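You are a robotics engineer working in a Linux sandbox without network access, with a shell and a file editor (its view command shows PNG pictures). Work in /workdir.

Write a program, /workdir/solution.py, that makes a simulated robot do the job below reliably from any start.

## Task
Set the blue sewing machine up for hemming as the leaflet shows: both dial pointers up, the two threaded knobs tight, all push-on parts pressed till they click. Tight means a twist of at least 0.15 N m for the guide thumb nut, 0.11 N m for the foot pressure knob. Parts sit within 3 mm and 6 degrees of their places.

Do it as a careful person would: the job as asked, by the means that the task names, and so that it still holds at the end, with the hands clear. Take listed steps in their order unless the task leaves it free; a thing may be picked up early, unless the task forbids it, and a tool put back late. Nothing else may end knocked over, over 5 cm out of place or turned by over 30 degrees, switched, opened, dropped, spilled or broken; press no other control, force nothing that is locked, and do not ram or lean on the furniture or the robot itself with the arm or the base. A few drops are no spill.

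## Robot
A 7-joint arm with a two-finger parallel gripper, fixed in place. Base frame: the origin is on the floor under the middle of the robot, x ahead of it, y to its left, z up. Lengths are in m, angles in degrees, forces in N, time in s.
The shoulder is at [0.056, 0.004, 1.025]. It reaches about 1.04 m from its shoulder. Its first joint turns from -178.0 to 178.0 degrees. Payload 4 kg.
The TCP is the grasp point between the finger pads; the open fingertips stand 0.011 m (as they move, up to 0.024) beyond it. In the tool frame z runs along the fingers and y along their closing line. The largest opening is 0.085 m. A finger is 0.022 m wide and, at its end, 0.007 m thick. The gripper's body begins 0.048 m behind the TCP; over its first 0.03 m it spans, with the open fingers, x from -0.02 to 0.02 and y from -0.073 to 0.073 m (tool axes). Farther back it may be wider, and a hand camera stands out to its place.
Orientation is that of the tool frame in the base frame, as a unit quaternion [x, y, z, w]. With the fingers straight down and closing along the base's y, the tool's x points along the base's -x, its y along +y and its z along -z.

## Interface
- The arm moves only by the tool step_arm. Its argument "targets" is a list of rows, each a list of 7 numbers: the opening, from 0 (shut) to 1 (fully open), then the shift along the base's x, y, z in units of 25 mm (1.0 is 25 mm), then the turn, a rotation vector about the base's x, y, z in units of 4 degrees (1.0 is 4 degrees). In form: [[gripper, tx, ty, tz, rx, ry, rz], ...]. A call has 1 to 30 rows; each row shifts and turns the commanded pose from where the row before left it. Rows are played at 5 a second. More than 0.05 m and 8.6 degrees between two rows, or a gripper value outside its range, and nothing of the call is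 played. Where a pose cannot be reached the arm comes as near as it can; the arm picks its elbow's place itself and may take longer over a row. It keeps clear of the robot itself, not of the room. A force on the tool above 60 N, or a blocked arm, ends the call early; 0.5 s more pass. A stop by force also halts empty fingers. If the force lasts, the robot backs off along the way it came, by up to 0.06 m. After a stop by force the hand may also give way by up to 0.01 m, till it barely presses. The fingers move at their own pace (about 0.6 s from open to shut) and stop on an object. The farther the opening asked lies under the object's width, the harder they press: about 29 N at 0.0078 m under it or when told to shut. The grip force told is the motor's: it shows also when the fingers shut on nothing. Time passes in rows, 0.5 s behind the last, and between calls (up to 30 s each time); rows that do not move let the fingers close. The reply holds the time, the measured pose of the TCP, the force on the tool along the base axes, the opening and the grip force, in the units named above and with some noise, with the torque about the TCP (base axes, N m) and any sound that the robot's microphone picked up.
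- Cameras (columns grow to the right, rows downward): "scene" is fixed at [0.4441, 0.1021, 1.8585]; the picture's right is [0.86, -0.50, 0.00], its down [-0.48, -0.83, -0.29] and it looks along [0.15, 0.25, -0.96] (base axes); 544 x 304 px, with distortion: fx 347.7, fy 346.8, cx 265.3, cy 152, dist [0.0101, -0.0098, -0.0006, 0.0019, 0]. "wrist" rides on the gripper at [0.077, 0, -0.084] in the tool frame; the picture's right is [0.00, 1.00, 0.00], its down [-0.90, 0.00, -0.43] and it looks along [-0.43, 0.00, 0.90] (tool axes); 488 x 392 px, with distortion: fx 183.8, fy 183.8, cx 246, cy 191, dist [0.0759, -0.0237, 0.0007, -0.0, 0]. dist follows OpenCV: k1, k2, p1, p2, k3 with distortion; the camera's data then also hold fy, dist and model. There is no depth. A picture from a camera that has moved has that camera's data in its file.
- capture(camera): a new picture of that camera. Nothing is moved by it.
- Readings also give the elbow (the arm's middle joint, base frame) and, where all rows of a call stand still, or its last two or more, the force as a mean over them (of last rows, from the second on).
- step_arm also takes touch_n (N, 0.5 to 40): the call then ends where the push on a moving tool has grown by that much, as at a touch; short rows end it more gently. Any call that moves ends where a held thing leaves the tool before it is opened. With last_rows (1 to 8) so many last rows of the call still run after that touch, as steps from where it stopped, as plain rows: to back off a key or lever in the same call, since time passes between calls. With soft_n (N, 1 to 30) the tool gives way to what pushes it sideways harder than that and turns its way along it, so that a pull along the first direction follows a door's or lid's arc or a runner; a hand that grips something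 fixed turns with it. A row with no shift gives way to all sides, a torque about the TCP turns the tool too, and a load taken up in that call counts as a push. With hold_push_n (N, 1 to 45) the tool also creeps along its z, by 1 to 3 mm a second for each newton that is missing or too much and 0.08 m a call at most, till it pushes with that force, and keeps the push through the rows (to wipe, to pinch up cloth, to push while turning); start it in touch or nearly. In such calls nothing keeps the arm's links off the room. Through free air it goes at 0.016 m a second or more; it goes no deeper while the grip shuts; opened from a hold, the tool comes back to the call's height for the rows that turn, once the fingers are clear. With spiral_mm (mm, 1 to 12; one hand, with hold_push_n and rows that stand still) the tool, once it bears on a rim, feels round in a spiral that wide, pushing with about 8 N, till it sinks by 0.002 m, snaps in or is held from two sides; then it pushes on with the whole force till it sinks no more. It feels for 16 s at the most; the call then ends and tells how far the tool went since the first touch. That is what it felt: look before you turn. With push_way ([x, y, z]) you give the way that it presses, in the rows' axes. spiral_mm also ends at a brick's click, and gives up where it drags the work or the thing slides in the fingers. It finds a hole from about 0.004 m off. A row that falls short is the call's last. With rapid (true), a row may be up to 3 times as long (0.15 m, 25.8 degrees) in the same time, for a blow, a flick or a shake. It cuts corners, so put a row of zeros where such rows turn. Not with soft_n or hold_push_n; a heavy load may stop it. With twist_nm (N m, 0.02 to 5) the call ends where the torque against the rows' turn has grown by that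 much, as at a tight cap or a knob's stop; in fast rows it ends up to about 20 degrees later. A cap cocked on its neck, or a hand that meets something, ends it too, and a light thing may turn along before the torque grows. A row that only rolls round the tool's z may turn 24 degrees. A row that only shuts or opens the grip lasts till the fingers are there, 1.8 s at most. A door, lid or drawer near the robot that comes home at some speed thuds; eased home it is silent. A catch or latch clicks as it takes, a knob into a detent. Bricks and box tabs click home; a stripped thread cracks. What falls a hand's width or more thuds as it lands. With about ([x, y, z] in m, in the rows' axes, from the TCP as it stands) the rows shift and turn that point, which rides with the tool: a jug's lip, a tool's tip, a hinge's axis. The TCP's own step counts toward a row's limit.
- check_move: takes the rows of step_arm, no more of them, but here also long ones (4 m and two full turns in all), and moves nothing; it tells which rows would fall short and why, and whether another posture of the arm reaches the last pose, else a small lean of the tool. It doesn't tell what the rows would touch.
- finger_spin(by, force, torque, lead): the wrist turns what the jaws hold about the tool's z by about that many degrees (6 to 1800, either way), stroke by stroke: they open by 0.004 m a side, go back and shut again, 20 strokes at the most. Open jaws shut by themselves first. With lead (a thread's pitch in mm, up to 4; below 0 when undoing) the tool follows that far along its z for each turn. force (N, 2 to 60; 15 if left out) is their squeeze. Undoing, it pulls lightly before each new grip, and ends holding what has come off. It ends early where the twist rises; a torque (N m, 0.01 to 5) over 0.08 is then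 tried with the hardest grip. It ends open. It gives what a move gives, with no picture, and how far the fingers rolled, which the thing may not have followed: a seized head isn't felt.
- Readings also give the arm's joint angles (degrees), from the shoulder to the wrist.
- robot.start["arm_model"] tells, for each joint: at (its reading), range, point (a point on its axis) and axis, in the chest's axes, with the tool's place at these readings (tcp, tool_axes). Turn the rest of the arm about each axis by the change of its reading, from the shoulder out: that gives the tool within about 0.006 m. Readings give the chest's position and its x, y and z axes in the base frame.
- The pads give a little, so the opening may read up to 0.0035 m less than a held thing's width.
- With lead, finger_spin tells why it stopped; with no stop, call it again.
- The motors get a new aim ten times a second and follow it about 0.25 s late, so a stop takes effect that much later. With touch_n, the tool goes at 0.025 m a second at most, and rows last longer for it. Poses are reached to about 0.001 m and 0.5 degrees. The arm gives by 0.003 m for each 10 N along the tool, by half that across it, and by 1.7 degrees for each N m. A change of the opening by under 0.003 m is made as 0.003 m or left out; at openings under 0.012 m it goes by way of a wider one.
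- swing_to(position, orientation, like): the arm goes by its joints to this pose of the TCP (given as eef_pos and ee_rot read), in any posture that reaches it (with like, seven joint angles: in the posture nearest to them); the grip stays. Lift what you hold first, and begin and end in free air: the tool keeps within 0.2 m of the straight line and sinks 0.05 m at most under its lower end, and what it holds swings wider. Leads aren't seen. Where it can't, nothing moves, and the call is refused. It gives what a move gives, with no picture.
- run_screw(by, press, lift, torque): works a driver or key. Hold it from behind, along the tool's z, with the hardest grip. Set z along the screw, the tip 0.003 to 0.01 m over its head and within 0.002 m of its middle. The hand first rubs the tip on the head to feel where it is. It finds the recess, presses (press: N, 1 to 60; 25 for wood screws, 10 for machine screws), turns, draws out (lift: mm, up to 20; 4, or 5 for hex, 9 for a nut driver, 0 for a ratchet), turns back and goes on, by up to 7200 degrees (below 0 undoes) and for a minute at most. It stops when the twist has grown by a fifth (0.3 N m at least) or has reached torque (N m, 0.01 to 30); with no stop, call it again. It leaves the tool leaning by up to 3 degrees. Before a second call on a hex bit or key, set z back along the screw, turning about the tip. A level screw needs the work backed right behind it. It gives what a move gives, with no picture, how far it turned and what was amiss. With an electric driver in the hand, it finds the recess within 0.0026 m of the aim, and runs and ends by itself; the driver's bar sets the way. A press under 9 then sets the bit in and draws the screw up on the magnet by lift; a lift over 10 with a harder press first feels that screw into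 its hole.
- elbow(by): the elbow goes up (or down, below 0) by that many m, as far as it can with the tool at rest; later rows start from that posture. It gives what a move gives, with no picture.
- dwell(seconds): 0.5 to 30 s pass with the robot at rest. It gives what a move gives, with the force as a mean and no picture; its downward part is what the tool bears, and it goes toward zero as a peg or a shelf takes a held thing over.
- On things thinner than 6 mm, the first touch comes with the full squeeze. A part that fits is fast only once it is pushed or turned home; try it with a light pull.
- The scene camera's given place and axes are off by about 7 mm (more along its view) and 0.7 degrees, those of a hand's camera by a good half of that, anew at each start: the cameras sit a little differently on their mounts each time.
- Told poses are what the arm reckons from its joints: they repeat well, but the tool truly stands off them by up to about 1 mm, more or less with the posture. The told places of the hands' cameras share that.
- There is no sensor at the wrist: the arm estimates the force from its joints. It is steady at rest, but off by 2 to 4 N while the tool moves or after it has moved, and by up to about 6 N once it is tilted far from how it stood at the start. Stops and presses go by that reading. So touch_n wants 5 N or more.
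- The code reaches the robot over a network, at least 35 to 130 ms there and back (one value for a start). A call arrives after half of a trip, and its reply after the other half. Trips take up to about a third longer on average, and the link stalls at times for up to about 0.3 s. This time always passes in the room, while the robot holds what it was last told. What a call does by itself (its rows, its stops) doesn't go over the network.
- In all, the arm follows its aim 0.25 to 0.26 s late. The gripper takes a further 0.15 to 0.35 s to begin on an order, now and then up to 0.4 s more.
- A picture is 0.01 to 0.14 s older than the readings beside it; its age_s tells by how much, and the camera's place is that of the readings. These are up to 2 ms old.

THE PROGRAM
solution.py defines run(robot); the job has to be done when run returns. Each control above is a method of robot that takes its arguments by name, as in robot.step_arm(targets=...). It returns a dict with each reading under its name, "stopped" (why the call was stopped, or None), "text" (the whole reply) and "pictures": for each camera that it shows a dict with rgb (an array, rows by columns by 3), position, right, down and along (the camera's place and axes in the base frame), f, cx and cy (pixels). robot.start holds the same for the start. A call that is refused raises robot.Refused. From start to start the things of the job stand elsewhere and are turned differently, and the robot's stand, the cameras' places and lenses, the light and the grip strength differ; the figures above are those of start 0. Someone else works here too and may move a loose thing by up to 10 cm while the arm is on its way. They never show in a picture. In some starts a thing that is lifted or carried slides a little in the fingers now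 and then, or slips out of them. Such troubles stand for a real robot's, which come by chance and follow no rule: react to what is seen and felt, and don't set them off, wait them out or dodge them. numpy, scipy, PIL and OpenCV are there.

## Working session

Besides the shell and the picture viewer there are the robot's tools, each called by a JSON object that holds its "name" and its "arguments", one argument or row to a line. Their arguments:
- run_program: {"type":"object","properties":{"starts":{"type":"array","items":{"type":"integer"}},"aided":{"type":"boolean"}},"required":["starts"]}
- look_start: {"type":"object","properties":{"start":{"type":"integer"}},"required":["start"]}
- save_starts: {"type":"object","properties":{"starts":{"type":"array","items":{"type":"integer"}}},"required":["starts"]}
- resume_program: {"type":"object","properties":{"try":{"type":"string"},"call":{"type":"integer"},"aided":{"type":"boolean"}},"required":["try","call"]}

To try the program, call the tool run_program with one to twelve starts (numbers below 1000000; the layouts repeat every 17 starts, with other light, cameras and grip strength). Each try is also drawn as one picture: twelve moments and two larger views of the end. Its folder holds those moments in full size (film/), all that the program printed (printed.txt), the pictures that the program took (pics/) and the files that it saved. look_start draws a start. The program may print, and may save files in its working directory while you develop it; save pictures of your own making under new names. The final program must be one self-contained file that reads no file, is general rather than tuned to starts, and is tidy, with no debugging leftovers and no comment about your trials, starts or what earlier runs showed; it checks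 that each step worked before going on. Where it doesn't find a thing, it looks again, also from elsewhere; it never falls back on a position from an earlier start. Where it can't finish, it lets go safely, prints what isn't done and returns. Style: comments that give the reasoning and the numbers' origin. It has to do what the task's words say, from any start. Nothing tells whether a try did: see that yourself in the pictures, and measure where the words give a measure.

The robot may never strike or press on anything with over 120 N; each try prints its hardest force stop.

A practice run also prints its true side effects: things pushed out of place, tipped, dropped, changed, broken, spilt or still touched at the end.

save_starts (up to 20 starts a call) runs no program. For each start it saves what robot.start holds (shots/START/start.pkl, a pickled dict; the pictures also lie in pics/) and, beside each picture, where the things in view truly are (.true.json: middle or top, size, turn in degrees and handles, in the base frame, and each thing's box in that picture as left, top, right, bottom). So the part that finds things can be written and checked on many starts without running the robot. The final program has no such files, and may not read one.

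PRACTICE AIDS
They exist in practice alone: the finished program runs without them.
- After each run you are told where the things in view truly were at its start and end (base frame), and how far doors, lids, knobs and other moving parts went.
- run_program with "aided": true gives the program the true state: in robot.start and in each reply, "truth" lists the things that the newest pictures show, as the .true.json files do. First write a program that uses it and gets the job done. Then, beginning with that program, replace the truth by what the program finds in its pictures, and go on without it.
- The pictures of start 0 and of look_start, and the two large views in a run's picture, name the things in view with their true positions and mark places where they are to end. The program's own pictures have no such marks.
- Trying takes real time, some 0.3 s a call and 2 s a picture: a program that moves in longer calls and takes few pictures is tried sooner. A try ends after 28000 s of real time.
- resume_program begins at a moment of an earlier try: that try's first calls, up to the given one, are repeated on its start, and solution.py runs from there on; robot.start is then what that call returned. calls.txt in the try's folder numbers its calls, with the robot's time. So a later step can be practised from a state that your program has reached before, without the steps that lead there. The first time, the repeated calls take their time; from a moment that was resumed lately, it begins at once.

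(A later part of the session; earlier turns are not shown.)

{"name": "run_program", "arguments": {
  "starts": [1,2,4,5,6,8],
  "aided": true
}}

```text
start 1: the program ran to its end; ended at 68 s after 41 calls; force stops 0; side effects: none; picture: runs/013_start1/film.png
truly, at the start (base frame, m): bobbin case middle [0.272, 0.641, 0.747], turned -111.0 degrees; wound bobbin middle [0.116, 0.405, 0.746], turned -151.0 degrees; hem guide middle [0.061, 0.329, 0.748], turned 165.0 degrees; top cover middle [0.288, 0.307, 0.746], turned -3.0 degrees; spool felt middle [0.12, 0.492, 0.754], turned -12.0 degrees; hemming thread spool middle [0.551, 0.577, 0.768], turned -22.0 degrees; bare steel bobbin middle [0.683, 0.282, 0.746], turned 56.0 degrees; bobbin cover middle [0.056, 0.506, 0.758], turned -12.0 degrees; guide thumb nut middle [0.454, 0.36, 0.745], turned -141.0 degrees; stitch dial middle [0.581, 0.459, 0.749], turned 73.0 degrees; length dial middle [0.675, 0.444, 0.749], turned 116.0 degrees; small handwheel middle [0.583, 0.664, 0.751], turned -126.0 degrees; foot pressure knob middle [0.356, 0.376, 0.749], turned 166.0 degrees; thread guide post middle [0.064, 0.57, 0.766], turned -12.0 degrees; tension wheel middle [0.538, 0.385, 0.747], turned 67.0 degrees; spool pin middle [0.132, 0.556, 0.791], turned -12.0 degrees
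truly, at the end (base frame, m): bobbin case middle [0.272, 0.641, 0.747], turned -111.0 degrees; wound bobbin middle [0.116, 0.405, 0.746], turned -151.0 degrees; hem guide middle [0.061, 0.329, 0.748], turned 165.0 degrees; top cover middle [0.288, 0.307, 0.746], turned -3.0 degrees; spool felt middle [0.12, 0.492, 0.754], turned -12.0 degrees; hemming thread spool middle [0.551, 0.577, 0.768], turned -22.0 degrees; bare steel bobbin middle [0.683, 0.282, 0.746], turned 56.0 degrees; bobbin cover middle [0.056, 0.506, 0.758], turned -12.0 degrees; guide thumb nut middle [0.454, 0.36, 0.745], turned -141.0 degrees; stitch dial middle [0.581, 0.459, 0.749], turned 73.0 degrees; length dial middle [0.675, 0.444, 0.749], turned 116.0 degrees; small handwheel middle [0.583, 0.664, 0.751], turned -126.0 degrees; foot pressure knob middle [0.356, 0.376, 0.749], turned 166.0 degrees; thread guide post middle [0.064, 0.57, 0.766], turned -12.0 degrees; tension wheel middle [0.538, 0.385, 0.747], turned 67.0 degrees; spool pin middle [0.132, 0.556, 0.791], turned -12.0 degrees
m (0.39, 90, -15) 0.0 0.9 3.8 0.1
s (0.27, 90, -15) 0.2 5.9 11.4 0.1
s (0.27, 90, -5) 0.4 10.9 16.0 0.1
s (0.27, 90, -15) the arm cannot swing there (it found no way there; nothing moved) [101.  24.   0. 105.   5.  36. -15.]
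s (0.27, 90, -15) 0.0 1.6 20.0 0.1
s (0.35, 70, -5) 1.6 0.9 24.0 0.1
s (0.39, 70, -25) 2.2 1.7 29.1 0.1
s (0.27, 70, -35) 1.8 3.7 31.8 0.1
s (0.27, 90, -15) 0.0 1.7 34.5 0.1
s (0.27, 90, -15) 0.0 1.9 37.0 0.1
s (0.27, 90, -15) 0.0 0.8 40.3 0.1
c (0.27, 160, 10) 0.4 2.9 43.6 0.1
c (0.35, -60, 0) 1.2 1.1 58.3 0.1
c (0.27, 0, 0) 0.0 0.9 63.6 0.1

start 2: the program ran to its end; ended at 78 s after 43 calls; force stops 0; side effects: none; picture: runs/013_start2/film.png
truly, at the start (base frame, m): bobbin case middle [0.676, -0.115, 0.747], turned 28.0 degrees; wound bobbin middle [0.265, -0.351, 0.746], turned 118.0 degrees; hem guide middle [0.536, -0.086, 0.748], turned -107.0 degrees; top cover middle [0.202, -0.288, 0.746], turned -133.0 degrees; spool felt middle [0.593, -0.306, 0.754], turned -113.0 degrees; hemming thread spool middle [0.288, -0.68, 0.768], turned -70.0 degrees; bare steel bobbin middle [0.191, -0.53, 0.746], turned -46.0 degrees; bobbin cover middle [0.619, -0.245, 0.758], turned -113.0 degrees; guide thumb nut middle [0.31, -0.15, 0.745], turned 120.0 degrees; stitch dial middle [0.279, -0.585, 0.749], turned -37.0 degrees; length dial middle [0.105, -0.58, 0.749], turned 4.0 degrees; small handwheel middle [0.483, -0.543, 0.751], turned -65.0 degrees; foot pressure knob middle [0.122, -0.492, 0.749], turned 117.0 degrees; thread guide post middle [0.681, -0.266, 0.766], turned -113.0 degrees; tension wheel middle [0.31, -0.296, 0.747], turned -70.0 degrees; spool pin middle [0.653, -0.331, 0.791], turned -113.0 degrees
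truly, at the end (base frame, m): bobbin case middle [0.676, -0.115, 0.747], turned 28.0 degrees; wound bobbin middle [0.265, -0.351, 0.746], turned 118.0 degrees; hem guide middle [0.536, -0.086, 0.748], turned -107.0 degrees; top cover middle [0.202, -0.288, 0.746], turned -133.0 degrees; spool felt middle [0.593, -0.306, 0.754], turned -113.0 degrees; hemming thread spool middle [0.288, -0.68, 0.768], turned -70.0 degrees; bare steel bobbin middle [0.191, -0.53, 0.746], turned -46.0 degrees; bobbin cover middle [0.619, -0.245, 0.758], turned -113.0 degrees; guide thumb nut middle [0.31, -0.15, 0.745], turned 120.0 degrees; stitch dial middle [0.279, -0.585, 0.749], turned -37.0 degrees; length dial middle [0.105, -0.58, 0.749], turned 4.0 degrees; small handwheel middle [0.483, -0.543, 0.751], turned -65.0 degrees; foot pressure knob middle [0.122, -0.492, 0.749], turned 117.0 degrees; thread guide post middle [0.681, -0.266, 0.766], turned -113.0 degrees; tension wheel middle [0.31, -0.296, 0.747], turned -70.0 degrees; spool pin middle [0.653, -0.331, 0.791], turned -113.0 degrees
m (0.39, 90, -15) 0.0 2.2 8.3 0.1
s (0.27, 90, -5) 0.4 7.9 15.5 0.0
s (0.27, 90, -15) 0.0 1.1 19.3 0.0
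s (0.27, 90, -15) 0.0 0.2 22.1 0.1
s (0.27, 90, -15) 0.0 0.5 24.8 0.1
s (0.35, 70, -5) 1.6 0.5 28.5 0.1
s (0.35, 110, -5) 1.6 0.4 36.2 0.2
s (0.27, 90, -15) 0.0 2.0 39.7 0.1
s (0.27, 90, -15) 0.0 1.2 42.9 0.1
s (0.27, 90, -15) 0.0 0.8 45.6 0.0
s (0.27, 90, -5) 0.3 2.6 49.2 0.0
c (0.27, 160, 10) 0.4 0.3 53.5 0.1
c (0.35, -60, 0) 1.2 1.6 68.3 0.1
c (0.27, 0, 0) 0.0 1.1 73.4 0.1

start 4: the program ran to its end; ended at 82 s after 42 calls; force stops 0; side effects: none; picture: runs/013_start4/film.png
truly, at the start (base frame, m): bobbin case middle [0.357, 0.036, 0.747], turned -74.0 degrees; wound bobbin middle [0.705, 0.084, 0.746], turned 3.0 degrees; hem guide middle [0.372, -0.049, 0.748], turned 32.0 degrees; top cover middle [0.37, -0.305, 0.746], turned -90.0 degrees; spool felt middle [0.618, -0.098, 0.754], turned -111.0 degrees; hemming thread spool middle [0.406, -0.552, 0.768], turned 69.0 degrees; bare steel bobbin middle [0.31, -0.557, 0.746], turned 123.0 degrees; bobbin cover middle [0.642, -0.036, 0.758], turned -111.0 degrees; guide thumb nut middle [0.537, 0.075, 0.745], turned 44.0 degrees; stitch dial middle [0.489, -0.549, 0.749], turned 83.0 degrees; length dial middle [0.57, -0.58, 0.749], turned 72.0 degrees; small handwheel middle [0.703, -0.485, 0.751], turned 142.0 degrees; foot pressure knob middle [0.431, -0.337, 0.749], turned -24.0 degrees; thread guide post middle [0.704, -0.055, 0.766], turned -111.0 degrees; tension wheel middle [0.383, -0.456, 0.747], turned 70.0 degrees; spool pin middle [0.679, -0.12, 0.791], turned -111.0 degrees
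truly, at the end (base frame, m): bobbin case middle [0.357, 0.036, 0.747], turned -74.0 degrees; wound bobbin middle [0.705, 0.084, 0.746], turned 3.0 degrees; hem guide middle [0.372, -0.049, 0.748], turned 32.0 degrees; top cover middle [0.37, -0.305, 0.746], turned -90.0 degrees; spool felt middle [0.618, -0.098, 0.754], turned -111.0 degrees; hemming thread spool middle [0.406, -0.552, 0.768], turned 69.0 degrees; bare steel bobbin middle [0.31, -0.557, 0.746], turned 123.0 degrees; bobbin cover middle [0.642, -0.036, 0.758], turned -111.0 degrees; stitch dial middle [0.489, -0.549, 0.749], turned 83.0 degrees; length dial middle [0.57, -0.58, 0.749], turned 72.0 degrees; small handwheel middle [0.703, -0.485, 0.751], turned 142.0 degrees; foot pressure knob middle [0.431, -0.337, 0.749], turned -24.0 degrees; thread guide post middle [0.704, -0.055, 0.766], turned -111.0 degrees; tension wheel middle [0.383, -0.456, 0.747], turned 70.0 degrees; spool pin middle [0.679, -0.12, 0.791], turned -111.0 degrees; spool cap middle [0.698, -0.213, 0.747], turned 102.0 degrees
m (0.39, 90, -15) 0.0 1.0 10.8 0.1
s (0.27, 90, -15) 0.1 1.5 17.9 0.0
s (0.27, 90, -5) 0.7 16.4 23.2 0.1
s (0.27, 90, -15) 0.0 0.3 28.0 0.1
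s (0.27, 90, -15) 0.0 0.4 30.5 0.0
s (0.35, 70, -5) 1.6 0.7 34.5 0.1
s (0.39, 70, -25) 2.2 1.9 40.3 0.1
s (0.27, 50, -35) 1.8 0.6 42.7 0.1
s (0.27, 90, -15) 0.0 1.1 47.7 0.1
s (0.27, 90, -15) 0.0 0.9 50.0 0.1
s (0.27, 90, -15) 0.0 0.4 53.5 0.1
c (0.27, 160, 10) 0.4 0.7 56.8 0.1
c (0.35, -60, 0) 1.2 1.7 71.8 0.1
c (0.27, 0, 0) 0.0 0.9 77.9 0.1

start 5: the program ran to its end; ended at 80 s after 43 calls; force stops 0; side effects: none; picture: runs/013_start5/film.png
truly, at the start (base frame, m): bobbin case middle [0.613, -0.312, 0.747], turned -133.0 degrees; wound bobbin middle [0.784, -0.088, 0.746], turned -81.0 degrees; hem guide middle [0.563, 0.046, 0.748], turned -35.0 degrees; top cover middle [0.386, -0.063, 0.746], turned -122.0 degrees; spool felt middle [0.636, -0.134, 0.754], turned -154.0 degrees; hemming thread spool middle [0.394, -0.602, 0.768], turned 170.0 degrees; bare steel bobbin middle [0.229, -0.232, 0.746], turned 50.0 degrees; bobbin cover middle [0.696, -0.105, 0.758], turned -154.0 degrees; stitch dial middle [0.575, -0.37, 0.749], turned 71.0 degrees; length dial middle [0.154, -0.316, 0.749], turned -87.0 degrees; small handwheel middle [0.237, -0.457, 0.751], turned -140.0 degrees; foot pressure knob middle [0.498, -0.438, 0.749], turned 65.0 degrees; thread guide post middle [0.729, -0.161, 0.766], turned -154.0 degrees; tension wheel middle [0.257, -0.356, 0.747], turned 153.0 degrees; spool pin middle [0.666, -0.192, 0.791], turned -154.0 degrees; spool cap middle [0.303, -0.43, 0.747], turned 39.0 degrees
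truly, at the end (base frame, m): bobbin case middle [0.613, -0.312, 0.747], turned -133.0 degrees; wound bobbin middle [0.784, -0.088, 0.746], turned -81.0 degrees; hem guide middle [0.563, 0.046, 0.748], turned -35.0 degrees; top cover middle [0.386, -0.063, 0.746], turned -122.0 degrees; spool felt middle [0.636, -0.134, 0.754], turned -154.0 degrees; hemming thread spool middle [0.394, -0.602, 0.768], turned 170.0 degrees; bare steel bobbin middle [0.229, -0.232, 0.746], turned 50.0 degrees; bobbin cover middle [0.696, -0.105, 0.758], turned -154.0 degrees; stitch dial middle [0.575, -0.37, 0.749], turned 71.0 degrees; length dial middle [0.154, -0.316, 0.749], turned -87.0 degrees; small handwheel middle [0.237, -0.457, 0.751], turned -140.0 degrees; thread guide post middle [0.729, -0.161, 0.766], turned -154.0 degrees; tension wheel middle [0.257, -0.356, 0.747], turned 153.0 degrees; spool pin middle [0.666, -0.192, 0.791], turned -154.0 degrees; spool cap middle [0.303, -0.43, 0.747], turned 39.0 degrees; pin rack middle [0.68, -0.14, 0.749], turned -154.0 degrees
m (0.39, 90, -15) 0.0 7.6 6.0 0.1
s (0.27, 90, -15) 0.2 0.4 13.9 0.0
s (0.27, 90, -15) 0.0 0.3 16.7 0.0
s (0.27, 90, -15) 0.0 0.4 19.3 0.0
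s (0.27, 90, -15) 0.0 1.5 21.8 0.1
s (0.35, 70, -5) 1.6 1.1 25.3 0.1
s (0.35, 110, -5) 1.6 0.8 33.1 0.3
s (0.27, 90, -15) 0.0 0.8 36.6 0.1
s (0.27, 90, -15) 0.0 0.6 39.4 0.0
s (0.27, 90, -15) 0.2 2.5 42.4 0.0
s (0.27, 130, -5) 1.5 15.5 49.8 0.1
c (0.27, 160, 10) 0.4 0.4 56.2 0.1
c (0.35, -40, 0) 1.4 0.4 70.6 0.1
c (0.27, 0, 0) 0.0 0.4 75.2 0.1

start 6: the program ran to its end; ended at 104 s after 42 calls; force stops 0; side effects: none; picture: runs/013_start6/film.png
truly, at the start (base frame, m): bobbin case middle [0.274, 0.448, 0.747], turned 118.0 degrees; wound bobbin middle [0.681, 0.261, 0.746], turned -21.0 degrees; hem guide middle [0.431, 0.646, 0.748], turned 38.0 degrees; top cover middle [0.31, 0.237, 0.746], turned 80.0 degrees; spool felt middle [0.495, 0.468, 0.754], turned -108.0 degrees; hemming thread spool middle [0.69, 0.042, 0.768], turned 95.0 degrees; bobbin cover middle [0.515, 0.531, 0.758], turned -108.0 degrees; guide thumb nut middle [0.639, 0.342, 0.745], turned 153.0 degrees; stitch dial middle [0.486, 0.014, 0.749], turned 146.0 degrees; length dial middle [0.352, 0.029, 0.749], turned -136.0 degrees; small handwheel middle [0.437, -0.071, 0.751], turned -43.0 degrees; foot pressure knob middle [0.339, -0.036, 0.749], turned 170.0 degrees; thread guide post middle [0.578, 0.516, 0.766], turned -108.0 degrees; tension wheel middle [0.389, 0.148, 0.747], turned 107.0 degrees; spool pin middle [0.557, 0.449, 0.791], turned -108.0 degrees; spool cap middle [0.649, 0.211, 0.747], turned -101.0 degrees
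truly, at the end (base frame, m): bobbin case middle [0.274, 0.448, 0.747], turned 118.0 degrees; wound bobbin middle [0.681, 0.261, 0.746], turned -21.0 degrees; hem guide middle [0.431, 0.646, 0.748], turned 38.0 degrees; top cover middle [0.31, 0.237, 0.746], turned 80.0 degrees; spool felt middle [0.495, 0.468, 0.754], turned -108.0 degrees; hemming thread spool middle [0.69, 0.042, 0.768], turned 95.0 degrees; bobbin cover middle [0.515, 0.531, 0.758], turned -108.0 degrees; stitch dial middle [0.486, 0.014, 0.749], turned 146.0 degrees; length dial middle [0.352, 0.029, 0.749], turned -136.0 degrees; small handwheel middle [0.437, -0.071, 0.751], turned -43.0 degrees; foot pressure knob middle [0.339, -0.036, 0.749], turned 170.0 degrees; thread guide post middle [0.578, 0.516, 0.766], turned -108.0 degrees; spool pin middle [0.557, 0.449, 0.791], turned -108.0 degrees; spool cap middle [0.649, 0.211, 0.747], turned -101.0 degrees; pin rack middle [0.529, 0.495, 0.749], turned -108.0 degrees; leaflet middle [0.884, 0.31, 1.043], turned -90.0 degrees
m (0.39, 90, -15) 0.0 1.8 10.0 0.1
s (0.27, 90, -15) 0.0 0.5 17.4 0.1
s (0.27, 90, -15) 0.0 0.4 20.9 0.1
s (0.27, 110, -15) 0.2 0.6 24.6 0.0
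s (0.27, 90, -15) 0.2 3.5 26.9 0.1
s (0.35, 70, -5) 1.6 0.4 31.2 0.1
s (0.35, 110, -5) 1.6 0.3 38.1 0.2
s (0.27, 90, -15) 0.0 1.3 42.2 0.1
s (0.27, 90, -15) 0.0 0.9 45.1 0.1
s (0.27, 150, -15) 2.2 1.7 52.1 0.1
s (0.27, 70, -15) 0.5 2.1 64.3 0.1
c (0.27, 160, 10) 0.4 1.3 73.0 0.1
c (0.35, -60, 0) 1.4 0.9 81.6 0.1
c (0.27, 0, 0) 0.0 2.5 99.4 0.2

start 8: the program ran to its end; ended at 85 s after 42 calls; force stops 0; side effects: none; picture: runs/013_start8/film.png
truly, at the start (base frame, m): bobbin case middle [0.381, -0.681, 0.747], turned 180.0 degrees; wound bobbin middle [0.462, -0.387, 0.746], turned 131.0 degrees; hem guide middle [0.63, -0.437, 0.748], turned 10.0 degrees; top cover middle [0.245, -0.32, 0.746], turned -180.0 degrees; spool felt middle [0.465, -0.472, 0.754], turned -174.0 degrees; hemming thread spool middle [-0.017, -0.566, 0.768], turned -101.0 degrees; bare steel bobbin middle [0.037, -0.281, 0.746], turned -10.0 degrees; bobbin cover middle [0.53, -0.465, 0.758], turned -174.0 degrees; guide thumb nut middle [0.472, -0.24, 0.745], turned -114.0 degrees; stitch dial middle [0.066, -0.469, 0.749], turned -95.0 degrees; length dial middle [0.095, -0.657, 0.749], turned 30.0 degrees; small handwheel middle [-0.01, -0.49, 0.751], turned -103.0 degrees; foot pressure knob middle [0.038, -0.374, 0.749], turned -53.0 degrees; thread guide post middle [0.542, -0.529, 0.766], turned -174.0 degrees; tension wheel middle [0.26, -0.379, 0.747], turned -38.0 degrees; spool pin middle [0.473, -0.537, 0.791], turned -174.0 degrees
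truly, at the end (base frame, m): bobbin case middle [0.381, -0.681, 0.747], turned 180.0 degrees; wound bobbin middle [0.462, -0.387, 0.746], turned 131.0 degrees; hem guide middle [0.63, -0.437, 0.748], turned 10.0 degrees; top cover middle [0.245, -0.32, 0.746], turned -180.0 degrees; spool felt middle [0.465, -0.472, 0.754], turned -174.0 degrees; hemming thread spool middle [-0.017, -0.566, 0.768], turned -101.0 degrees; bare steel bobbin middle [0.037, -0.281, 0.746], turned -10.0 degrees; bobbin cover middle [0.53, -0.465, 0.758], turned -174.0 degrees; guide thumb nut middle [0.472, -0.24, 0.745], turned -114.0 degrees; stitch dial middle [0.066, -0.469, 0.749], turned -95.0 degrees; length dial middle [0.095, -0.657, 0.749], turned 30.0 degrees; small handwheel middle [-0.01, -0.49, 0.751], turned -103.0 degrees; foot pressure knob middle [0.038, -0.374, 0.749], turned -53.0 degrees; thread guide post middle [0.542, -0.529, 0.766], turned -174.0 degrees; tension wheel middle [0.26, -0.379, 0.747], turned -38.0 degrees; spool pin middle [0.473, -0.537, 0.791], turned -174.0 degrees
m (0.39, 90, -15) 0.0 4.5 5.9 0.0
s (0.27, 90, -15) 0.0 1.3 13.6 0.1
s (0.27, 90, -15) 0.0 0.3 16.8 0.1
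s (0.27, 90, -15) 0.0 0.4 19.9 0.1
s (0.27, 90, -15) 0.0 0.5 22.4 0.0
s (0.35, 70, -5) 1.6 0.6 26.6 0.1
s (0.35, 110, -5) 1.6 0.6 33.5 0.3
s (0.27, 90, -15) 0.0 0.5 37.4 0.1
s (0.27, 90, -15) 0.0 1.2 40.3 0.0
s (0.27, 110, -5) 0.6 2.6 43.6 0.1
s (0.27, 90, -5) 0.6 19.2 49.5 0.1
c (0.27, 160, 10) 0.4 1.0 55.3 0.1
c (0.35, -80, 0) 1.4 0.7 63.1 0.1
c (0.27, 0, 0) 0.0 2.9 80.2 0.2
```

```bash
cd /workdir; ls runs | tail -6
```

```text
013_start1
013_start2
013_start4
013_start5
013_start6
013_start8
```

```bash
cd /workdir && cat dev/build.sh && wc -l src/*.py dev/*.py && cat src/a_geometry.py
```

```text
#!/bin/bash
# build.sh [dev tail]: concatenates src/*.py (+ a dev tail) into solution.py
cd /workdir; cat src/*.py > solution.py
if [ -n "$1" ]; then
python3 - >> solution.py <<'PY'
import numpy as np,pickle
print('\nPOSES=',np.load('dev/poses.npy')[:,1:].round(4).tolist())
print('EEF=',[pickle.load(open(f'shots/{i}/start.pkl','rb'))['eef_pos'] for i in range(17)])
s=pickle.load(open('shots/1/start.pkl','rb')); print('MODEL=',{k:s[k] for k in ('arm_model','chest position')})
PY
cat "$@" >> solution.py; fi
  261 src/a_geometry.py
   39 src/b_model.py
  150 src/c_motion.py
   41 src/d_vision.py
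   41 dev/ba.py
   43 dev/base.py
   21 dev/coarse.py
   28 dev/e1.py
   15 dev/e2.py
   72 dev/edge.py
   46 dev/kin.py
   31 dev/m2.py
   25 dev/meas.py
   17 dev/sheet.py
   49 dev/survey0.py
   24 dev/vis.py
  903 total
"""Set the blue sewing machine up for hemming, in the order of its leaflet.

The machine is found in the scene picture and measured with the wrist camera,
whose seat on the hand is calibrated on the way. Each part is then looked at
from close by, gripped, measured again in the fingers, fitted and checked.

Lengths are in m and angles in degrees; poses are 4 x 4 matrices in the base
frame. The sizes of the machine, the parts and the hand were measured in
calibrated pictures.
"""
import time
from dataclasses import dataclass, replace

import cv2
import numpy as np
from scipy.optimize import least_squares
from scipy.sparse.csgraph import dijkstra
from scipy.spatial.transform import Rotation

X, Y, Z = np.eye(3)
TABLE = 0.74  # height of the table top, level with the foot of the arm


class Trouble(Exception):
    """A step did not work; it may be tried again."""


# ----------------------------------------------------------------- geometry

def unit(v):
    v = np.asarray(v, float)
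    return v / np.maximum(np.linalg.norm(v, axis=-1, keepdims=True), 1e-12)


def shift(offset):
    offset = np.asarray(offset, float)
    pose = np.tile(np.eye(4), offset.shape[:-1] + (1, 1))
    pose[..., :3, 3] = offset
    return pose


def turn(axis, degrees):
    """Rotation about an axis; an array of angles gives an array of poses."""
    angle = np.radians(degrees)[..., None, None]
    skew = np.zeros((4, 4))
    skew[:3, :3] = np.cross(np.eye(3), unit(axis))
    return np.eye(4) + np.sin(angle) * skew + (1 - np.cos(angle)) * (skew @ skew)


def nudge(change):
    """The pose for a shift and a rotation vector (radians), six numbers."""
    pose = shift(change[:3])
    pose[:3, :3] = Rotation.from_rotvec(change[3:6]).as_matrix()
    return pose


def apply(pose, points):
    points = np.asarray(points, float)
    moved = points @ np.swapaxes(pose[..., :3, :3], -1, -2)
    return moved + (pose[..., None, :3, 3] if pose.ndim > 2 and points.ndim > 1
                    else pose[..., :3, 3])


def inverse(pose):
    return np.linalg.inv(pose)


def flat_pose(x, y, z, yaw=0.0):
    return shift([x, y, z]) @ turn(Z, yaw)


def heading(vector):
    return np.degrees(np.arctan2(vector[..., 1], vector[..., 0]))


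def wrap(degrees):
    return (degrees + 180) % 360 - 180


def angle_between(a, b):
    return np.degrees(np.arccos(np.clip(np.sum(unit(a) * unit(b), -1), -1, 1)))


def pointing_down(azimuth, lean):
    """The hand pointing down with its camera towards `azimuth`. It leans about
    the closing line, its back towards the camera's side if `lean` is above 0."""
    return turn(Z, azimuth) @ turn(Y, lean) @ turn(X, 180.0)


@dataclass
class Solid:
    """An upright box; `rounding` of its upright edges makes it a cylinder."""
    frame: np.ndarray
    half: np.ndarray
    rounding: float = 0.0

    def distance(self, points):
        beyond = np.abs((points - self.frame[:3, 3]) @ self.frame[:3, :3]) - self.half
        x, y, z = beyond[..., 0] + self.rounding, beyond[..., 1] + self.rounding, beyond[..., 2]
        side = (np.hypot(np.maximum(x, 0), np.maximum(y, 0))
                + np.minimum(np.maximum(x, y), 0) - self.rounding)
        return (np.hypot(np.maximum(side, 0), np.maximum(z, 0))
                + np.minimum(np.maximum(side, z), 0))

    def placed(self, pose):
        return Solid(pose @ self.frame, self.half, self.rounding)

    def points(self, step=0.012):
        """A grid of points that fills the solid out to its surface."""
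        ticks = [np.linspace(-h, h, int(np.ceil(2 * h / step)) + 1) for h in self.half]
        grid = np.stack(np.meshgrid(*ticks), -1).reshape(-1, 3)
        if self.rounding:
            radius = np.maximum(np.hypot(grid[:, 0], grid[:, 1]), self.rounding)
            grid[:, :2] *= (self.rounding / radius)[:, None]
        return apply(self.frame, grid)


def box(x, y, z):
    """A box from its (low, high) limits along each axis."""
    limits = np.sort(np.array([x, y, z], float))
    return Solid(shift(limits.mean(1)), (limits[:, 1] - limits[:, 0]) / 2)


def cylinder(radius, z, x=0.0, y=0.0):
    return Solid(shift([x, y, np.mean(z)]), np.array([radius, radius, (z[1] - z[0]) / 2]), radius)


def distance_to(solids, points):
    """Signed distance of each point from the nearest solid, up to 0.1 m."""
    nearest = np.full(points.shape[:-1], 0.1)
    cloud = points.reshape(-1, 3)
    middle = (cloud.max(0) + cloud.min(0)) / 2
    spread = np.linalg.norm(cloud.max(0) - middle)
    for solid in solids:
        if solid.distance(middle) < spread + 0.1:
            nearest = np.minimum(nearest, solid.distance(points))
    return nearest


# ------------------------------------------------------------- hand and arm

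OPEN = 0.085
FINGER_HALF = 0.011
CAMERA = shift([0.077, 0, -0.084]) @ turn(Y, -25.5) @ turn(Z, 90.0)


def fingertip(gap):
    """How far the fingertips stand beyond the TCP. They ride on 57 mm links,
    which gives the stated 11 mm when open and 24 mm when shut."""
    swing = np.arcsin(gap / 2 / 0.0571 - 0.096)
    return 0.011 + 0.0571 * (np.cos(swing) - 0.7627)


def fingers(gap):
    tip, inner = fingertip(gap), gap / 2
    return [box(x, (side * inner, side * (inner + thick)), z)
            for side in (-1, 1)
            for x, thick, z in (((-FINGER_HALF, FINGER_HALF), 0.007, (tip - 0.01, tip)),
                                ((-FINGER_HALF, FINGER_HALF), 0.012, (tip - 0.042, tip - 0.01)))]


def hand_body(gap):
    """The finger links, the gripper's body and the camera with its bracket."""
    tip, inner = fingertip(gap), gap / 2
    elbow = 0.061 + 0.012 * gap / OPEN
    knuckle = inner + 0.028
    links = [box((-0.018, 0.018), (side * min(inner, 0.02 if k else 1), side * out), z)
             for side in (-1, 1)
             for k, (out, z) in enumerate((
                 (knuckle, (tip - 0.058, tip - 0.042)),
                 ((knuckle + elbow) / 2 + 0.004, (tip - 0.076, tip - 0.058)),
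                 (elbow, (tip - 0.102, tip - 0.076))))]
    return links + [box((-0.02, 0.02), (-0.025, 0.025), (-0.1, -0.048)),
                    cylinder(0.038, (-0.17, -0.098)),
                    box((-0.056, -0.036), (-0.014, 0.014), (-0.12, -0.083)),
                    box((0.05, 0.097), (-0.014, 0.014), (-0.118, -0.083)),
                    box((0.036, 0.077), (-0.046, 0.046), (-0.172, -0.135))]


def cloud(solids, step=0.012):
    return np.vstack([solid.points(step) for solid in solids])


class Kinematics:
    """The arm from robot.start["arm_model"]: shoulder and wrist are nearly ball joints."""

    SWIVELS = np.arange(-60.0, 61.0, 10.0)

    def __init__(self, start):
        model, chest = start["arm_model"], np.array(start["chest position"])
        self.at, self.range = np.array(model["at"]), np.array(model["range"])
        self.points, self.axes = np.array(model["point"]) + chest, unit(model["axis"])
        self.tool = shift(np.array(model["tcp"]) + chest)
        self.tool[:3, :3] = Rotation.from_matrix(np.array(model["tool_axes"]).T).as_matrix()
        self.shoulder = np.array([*self.points[0, :2], self.points[1, 2]])
        chain = [self.points[1], self.points[3], self.points[5], self.tool[:3, 3]]
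        self.upper, self.fore, self.hand = np.linalg.norm(np.diff(chain, axis=0), axis=1)

    def forward(self, q):
        """Tool poses, joint points and joint axes for postures (n x 7)."""
        pose = np.tile(np.eye(4), (len(q), 1, 1))
        points, axes = [], []
        for joint, (point, axis) in enumerate(zip(self.points, self.axes)):
            points.append(apply(pose, point))
            axes.append(pose[:, :3, :3] @ axis)
            pose = pose @ shift(point) @ turn(axis, q[:, joint] - self.at[joint]) @ shift(-point)
        return pose @ self.tool, np.stack(points, 1), np.stack(axes, 1)

    def refine(self, q, targets, rounds=8):
        """Postures near q that come as close to the target poses as the joints allow."""
        for _ in range(rounds):
            tool, points, axes = self.forward(q)
            spin = Rotation.from_matrix(targets[:, :3, :3] @ np.swapaxes(tool[:, :3, :3], 1, 2))
            error = np.hstack([targets[:, :3, 3] - tool[:, :3, 3], 0.3 * spin.as_rotvec()])
            rates = np.concatenate([np.cross(axes, tool[:, None, :3, 3] - points), 0.3 * axes], 2)
            normal = np.swapaxes(rates, 1, 2) @ rates + 2e-4 * np.eye(6)
            change = np.degrees(rates @ np.linalg.solve(normal, error[..., None]))[..., 0]
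            change /= np.maximum(1, np.abs(change).max(1, keepdims=True) / 15)
            q = np.clip(q + change, self.range[:, 0] + 2, self.range[:, 1] - 2)
        return q

    def postures(self, targets):
        """Elbow-up postures for poses (n x 4 x 4) with their costs, in closed form:
        one for each swivel of the elbow and each side to which the wrist can bend."""
        span = targets[:, :3, 3] - self.hand * targets[:, :3, 2] - self.shoulder
        reach, along = np.linalg.norm(span, axis=1)[:, None], unit(span)
        bend = (reach ** 2 - self.upper ** 2 - self.fore ** 2) / (2 * self.upper * self.fore)
        rise = (reach ** 2 + self.upper ** 2 - self.fore ** 2) / (2 * self.upper * reach)
        rise = np.arccos(np.clip(rise, -1, 1))[..., None]
        side = unit(np.cross(Z, along))
        swivel = np.radians(self.SWIVELS)[None, :, None]
        out = np.cos(swivel) * np.cross(along, side)[:, None] + np.sin(swivel) * side[:, None]
        upper = np.cos(rise) * along[:, None] + np.sin(rise) * out
        q1, q2 = heading(upper), angle_between(upper, Z)
        frame = turn(Z, q1) @ turn(Y, q2)
        q3 = -heading(np.einsum("nsi,nsij->nsj", span[:, None] - self.upper * upper,
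                                frame[..., :3, :3]))
        q4 = np.degrees(np.arccos(np.clip(bend, -1, 1))) + 0 * q3
        frame = frame @ turn(Z, -q3) @ turn(Y, q4)
        wrist = np.swapaxes(frame[..., :3, :3], -1, -2) @ (targets @ turn(Z, 180.0))[:, None, :3, :3]
        q5, q6 = -heading(wrist[..., :, 2]), angle_between(wrist[..., :, 2], Z)
        q7 = wrap(heading(wrist[..., 2, :]) + 180)
        q = np.concatenate([np.stack([q1, q2, q3, q4, q5, q6, q7], -1),
                            np.stack([q1, q2, q3, q4, wrap(q5 + 180), -q6, wrap(q7 + 180)], -1)], 1)
        # Near the stretched elbow and the straight wrist small moves need big joint turns.
        margin = np.minimum(q - self.range[:, 0], self.range[:, 1] - q)
        margin[..., 3] = np.minimum(margin[..., 3], q[..., 3] - 12)
        margin[..., 5] = np.minimum(margin[..., 5], np.abs(q[..., 5]) - 5)
        cost = ((np.maximum(0, 1 - margin / 20) ** 2).sum(-1) * 2
                + (np.tile(self.SWIVELS, 2) / 50) ** 2 + (q[..., 5] < 0))
        # The scene camera's pole stands behind the shoulder.
        usable = (margin.min(-1) > 4) & (np.abs(q[..., 0]) < 125) & (np.abs(q[..., 2]) < 100)
        return q, np.where(usable, cost, np.inf)

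    def link_clearance(self, solids, q):
        """Room between the arm's links (radius up to 50 mm) and the solids."""
        points = self.forward(q)[1]
        share = np.linspace(0, 1, 7)[None, :, None]
        spine = np.concatenate([points[:, a, None] * (1 - share) + points[:, b, None] * share
                                for a, b in ((2, 3), (3, 5), (5, 6))], 1)
        return distance_to(solids, spine).min(1) - 0.05
```

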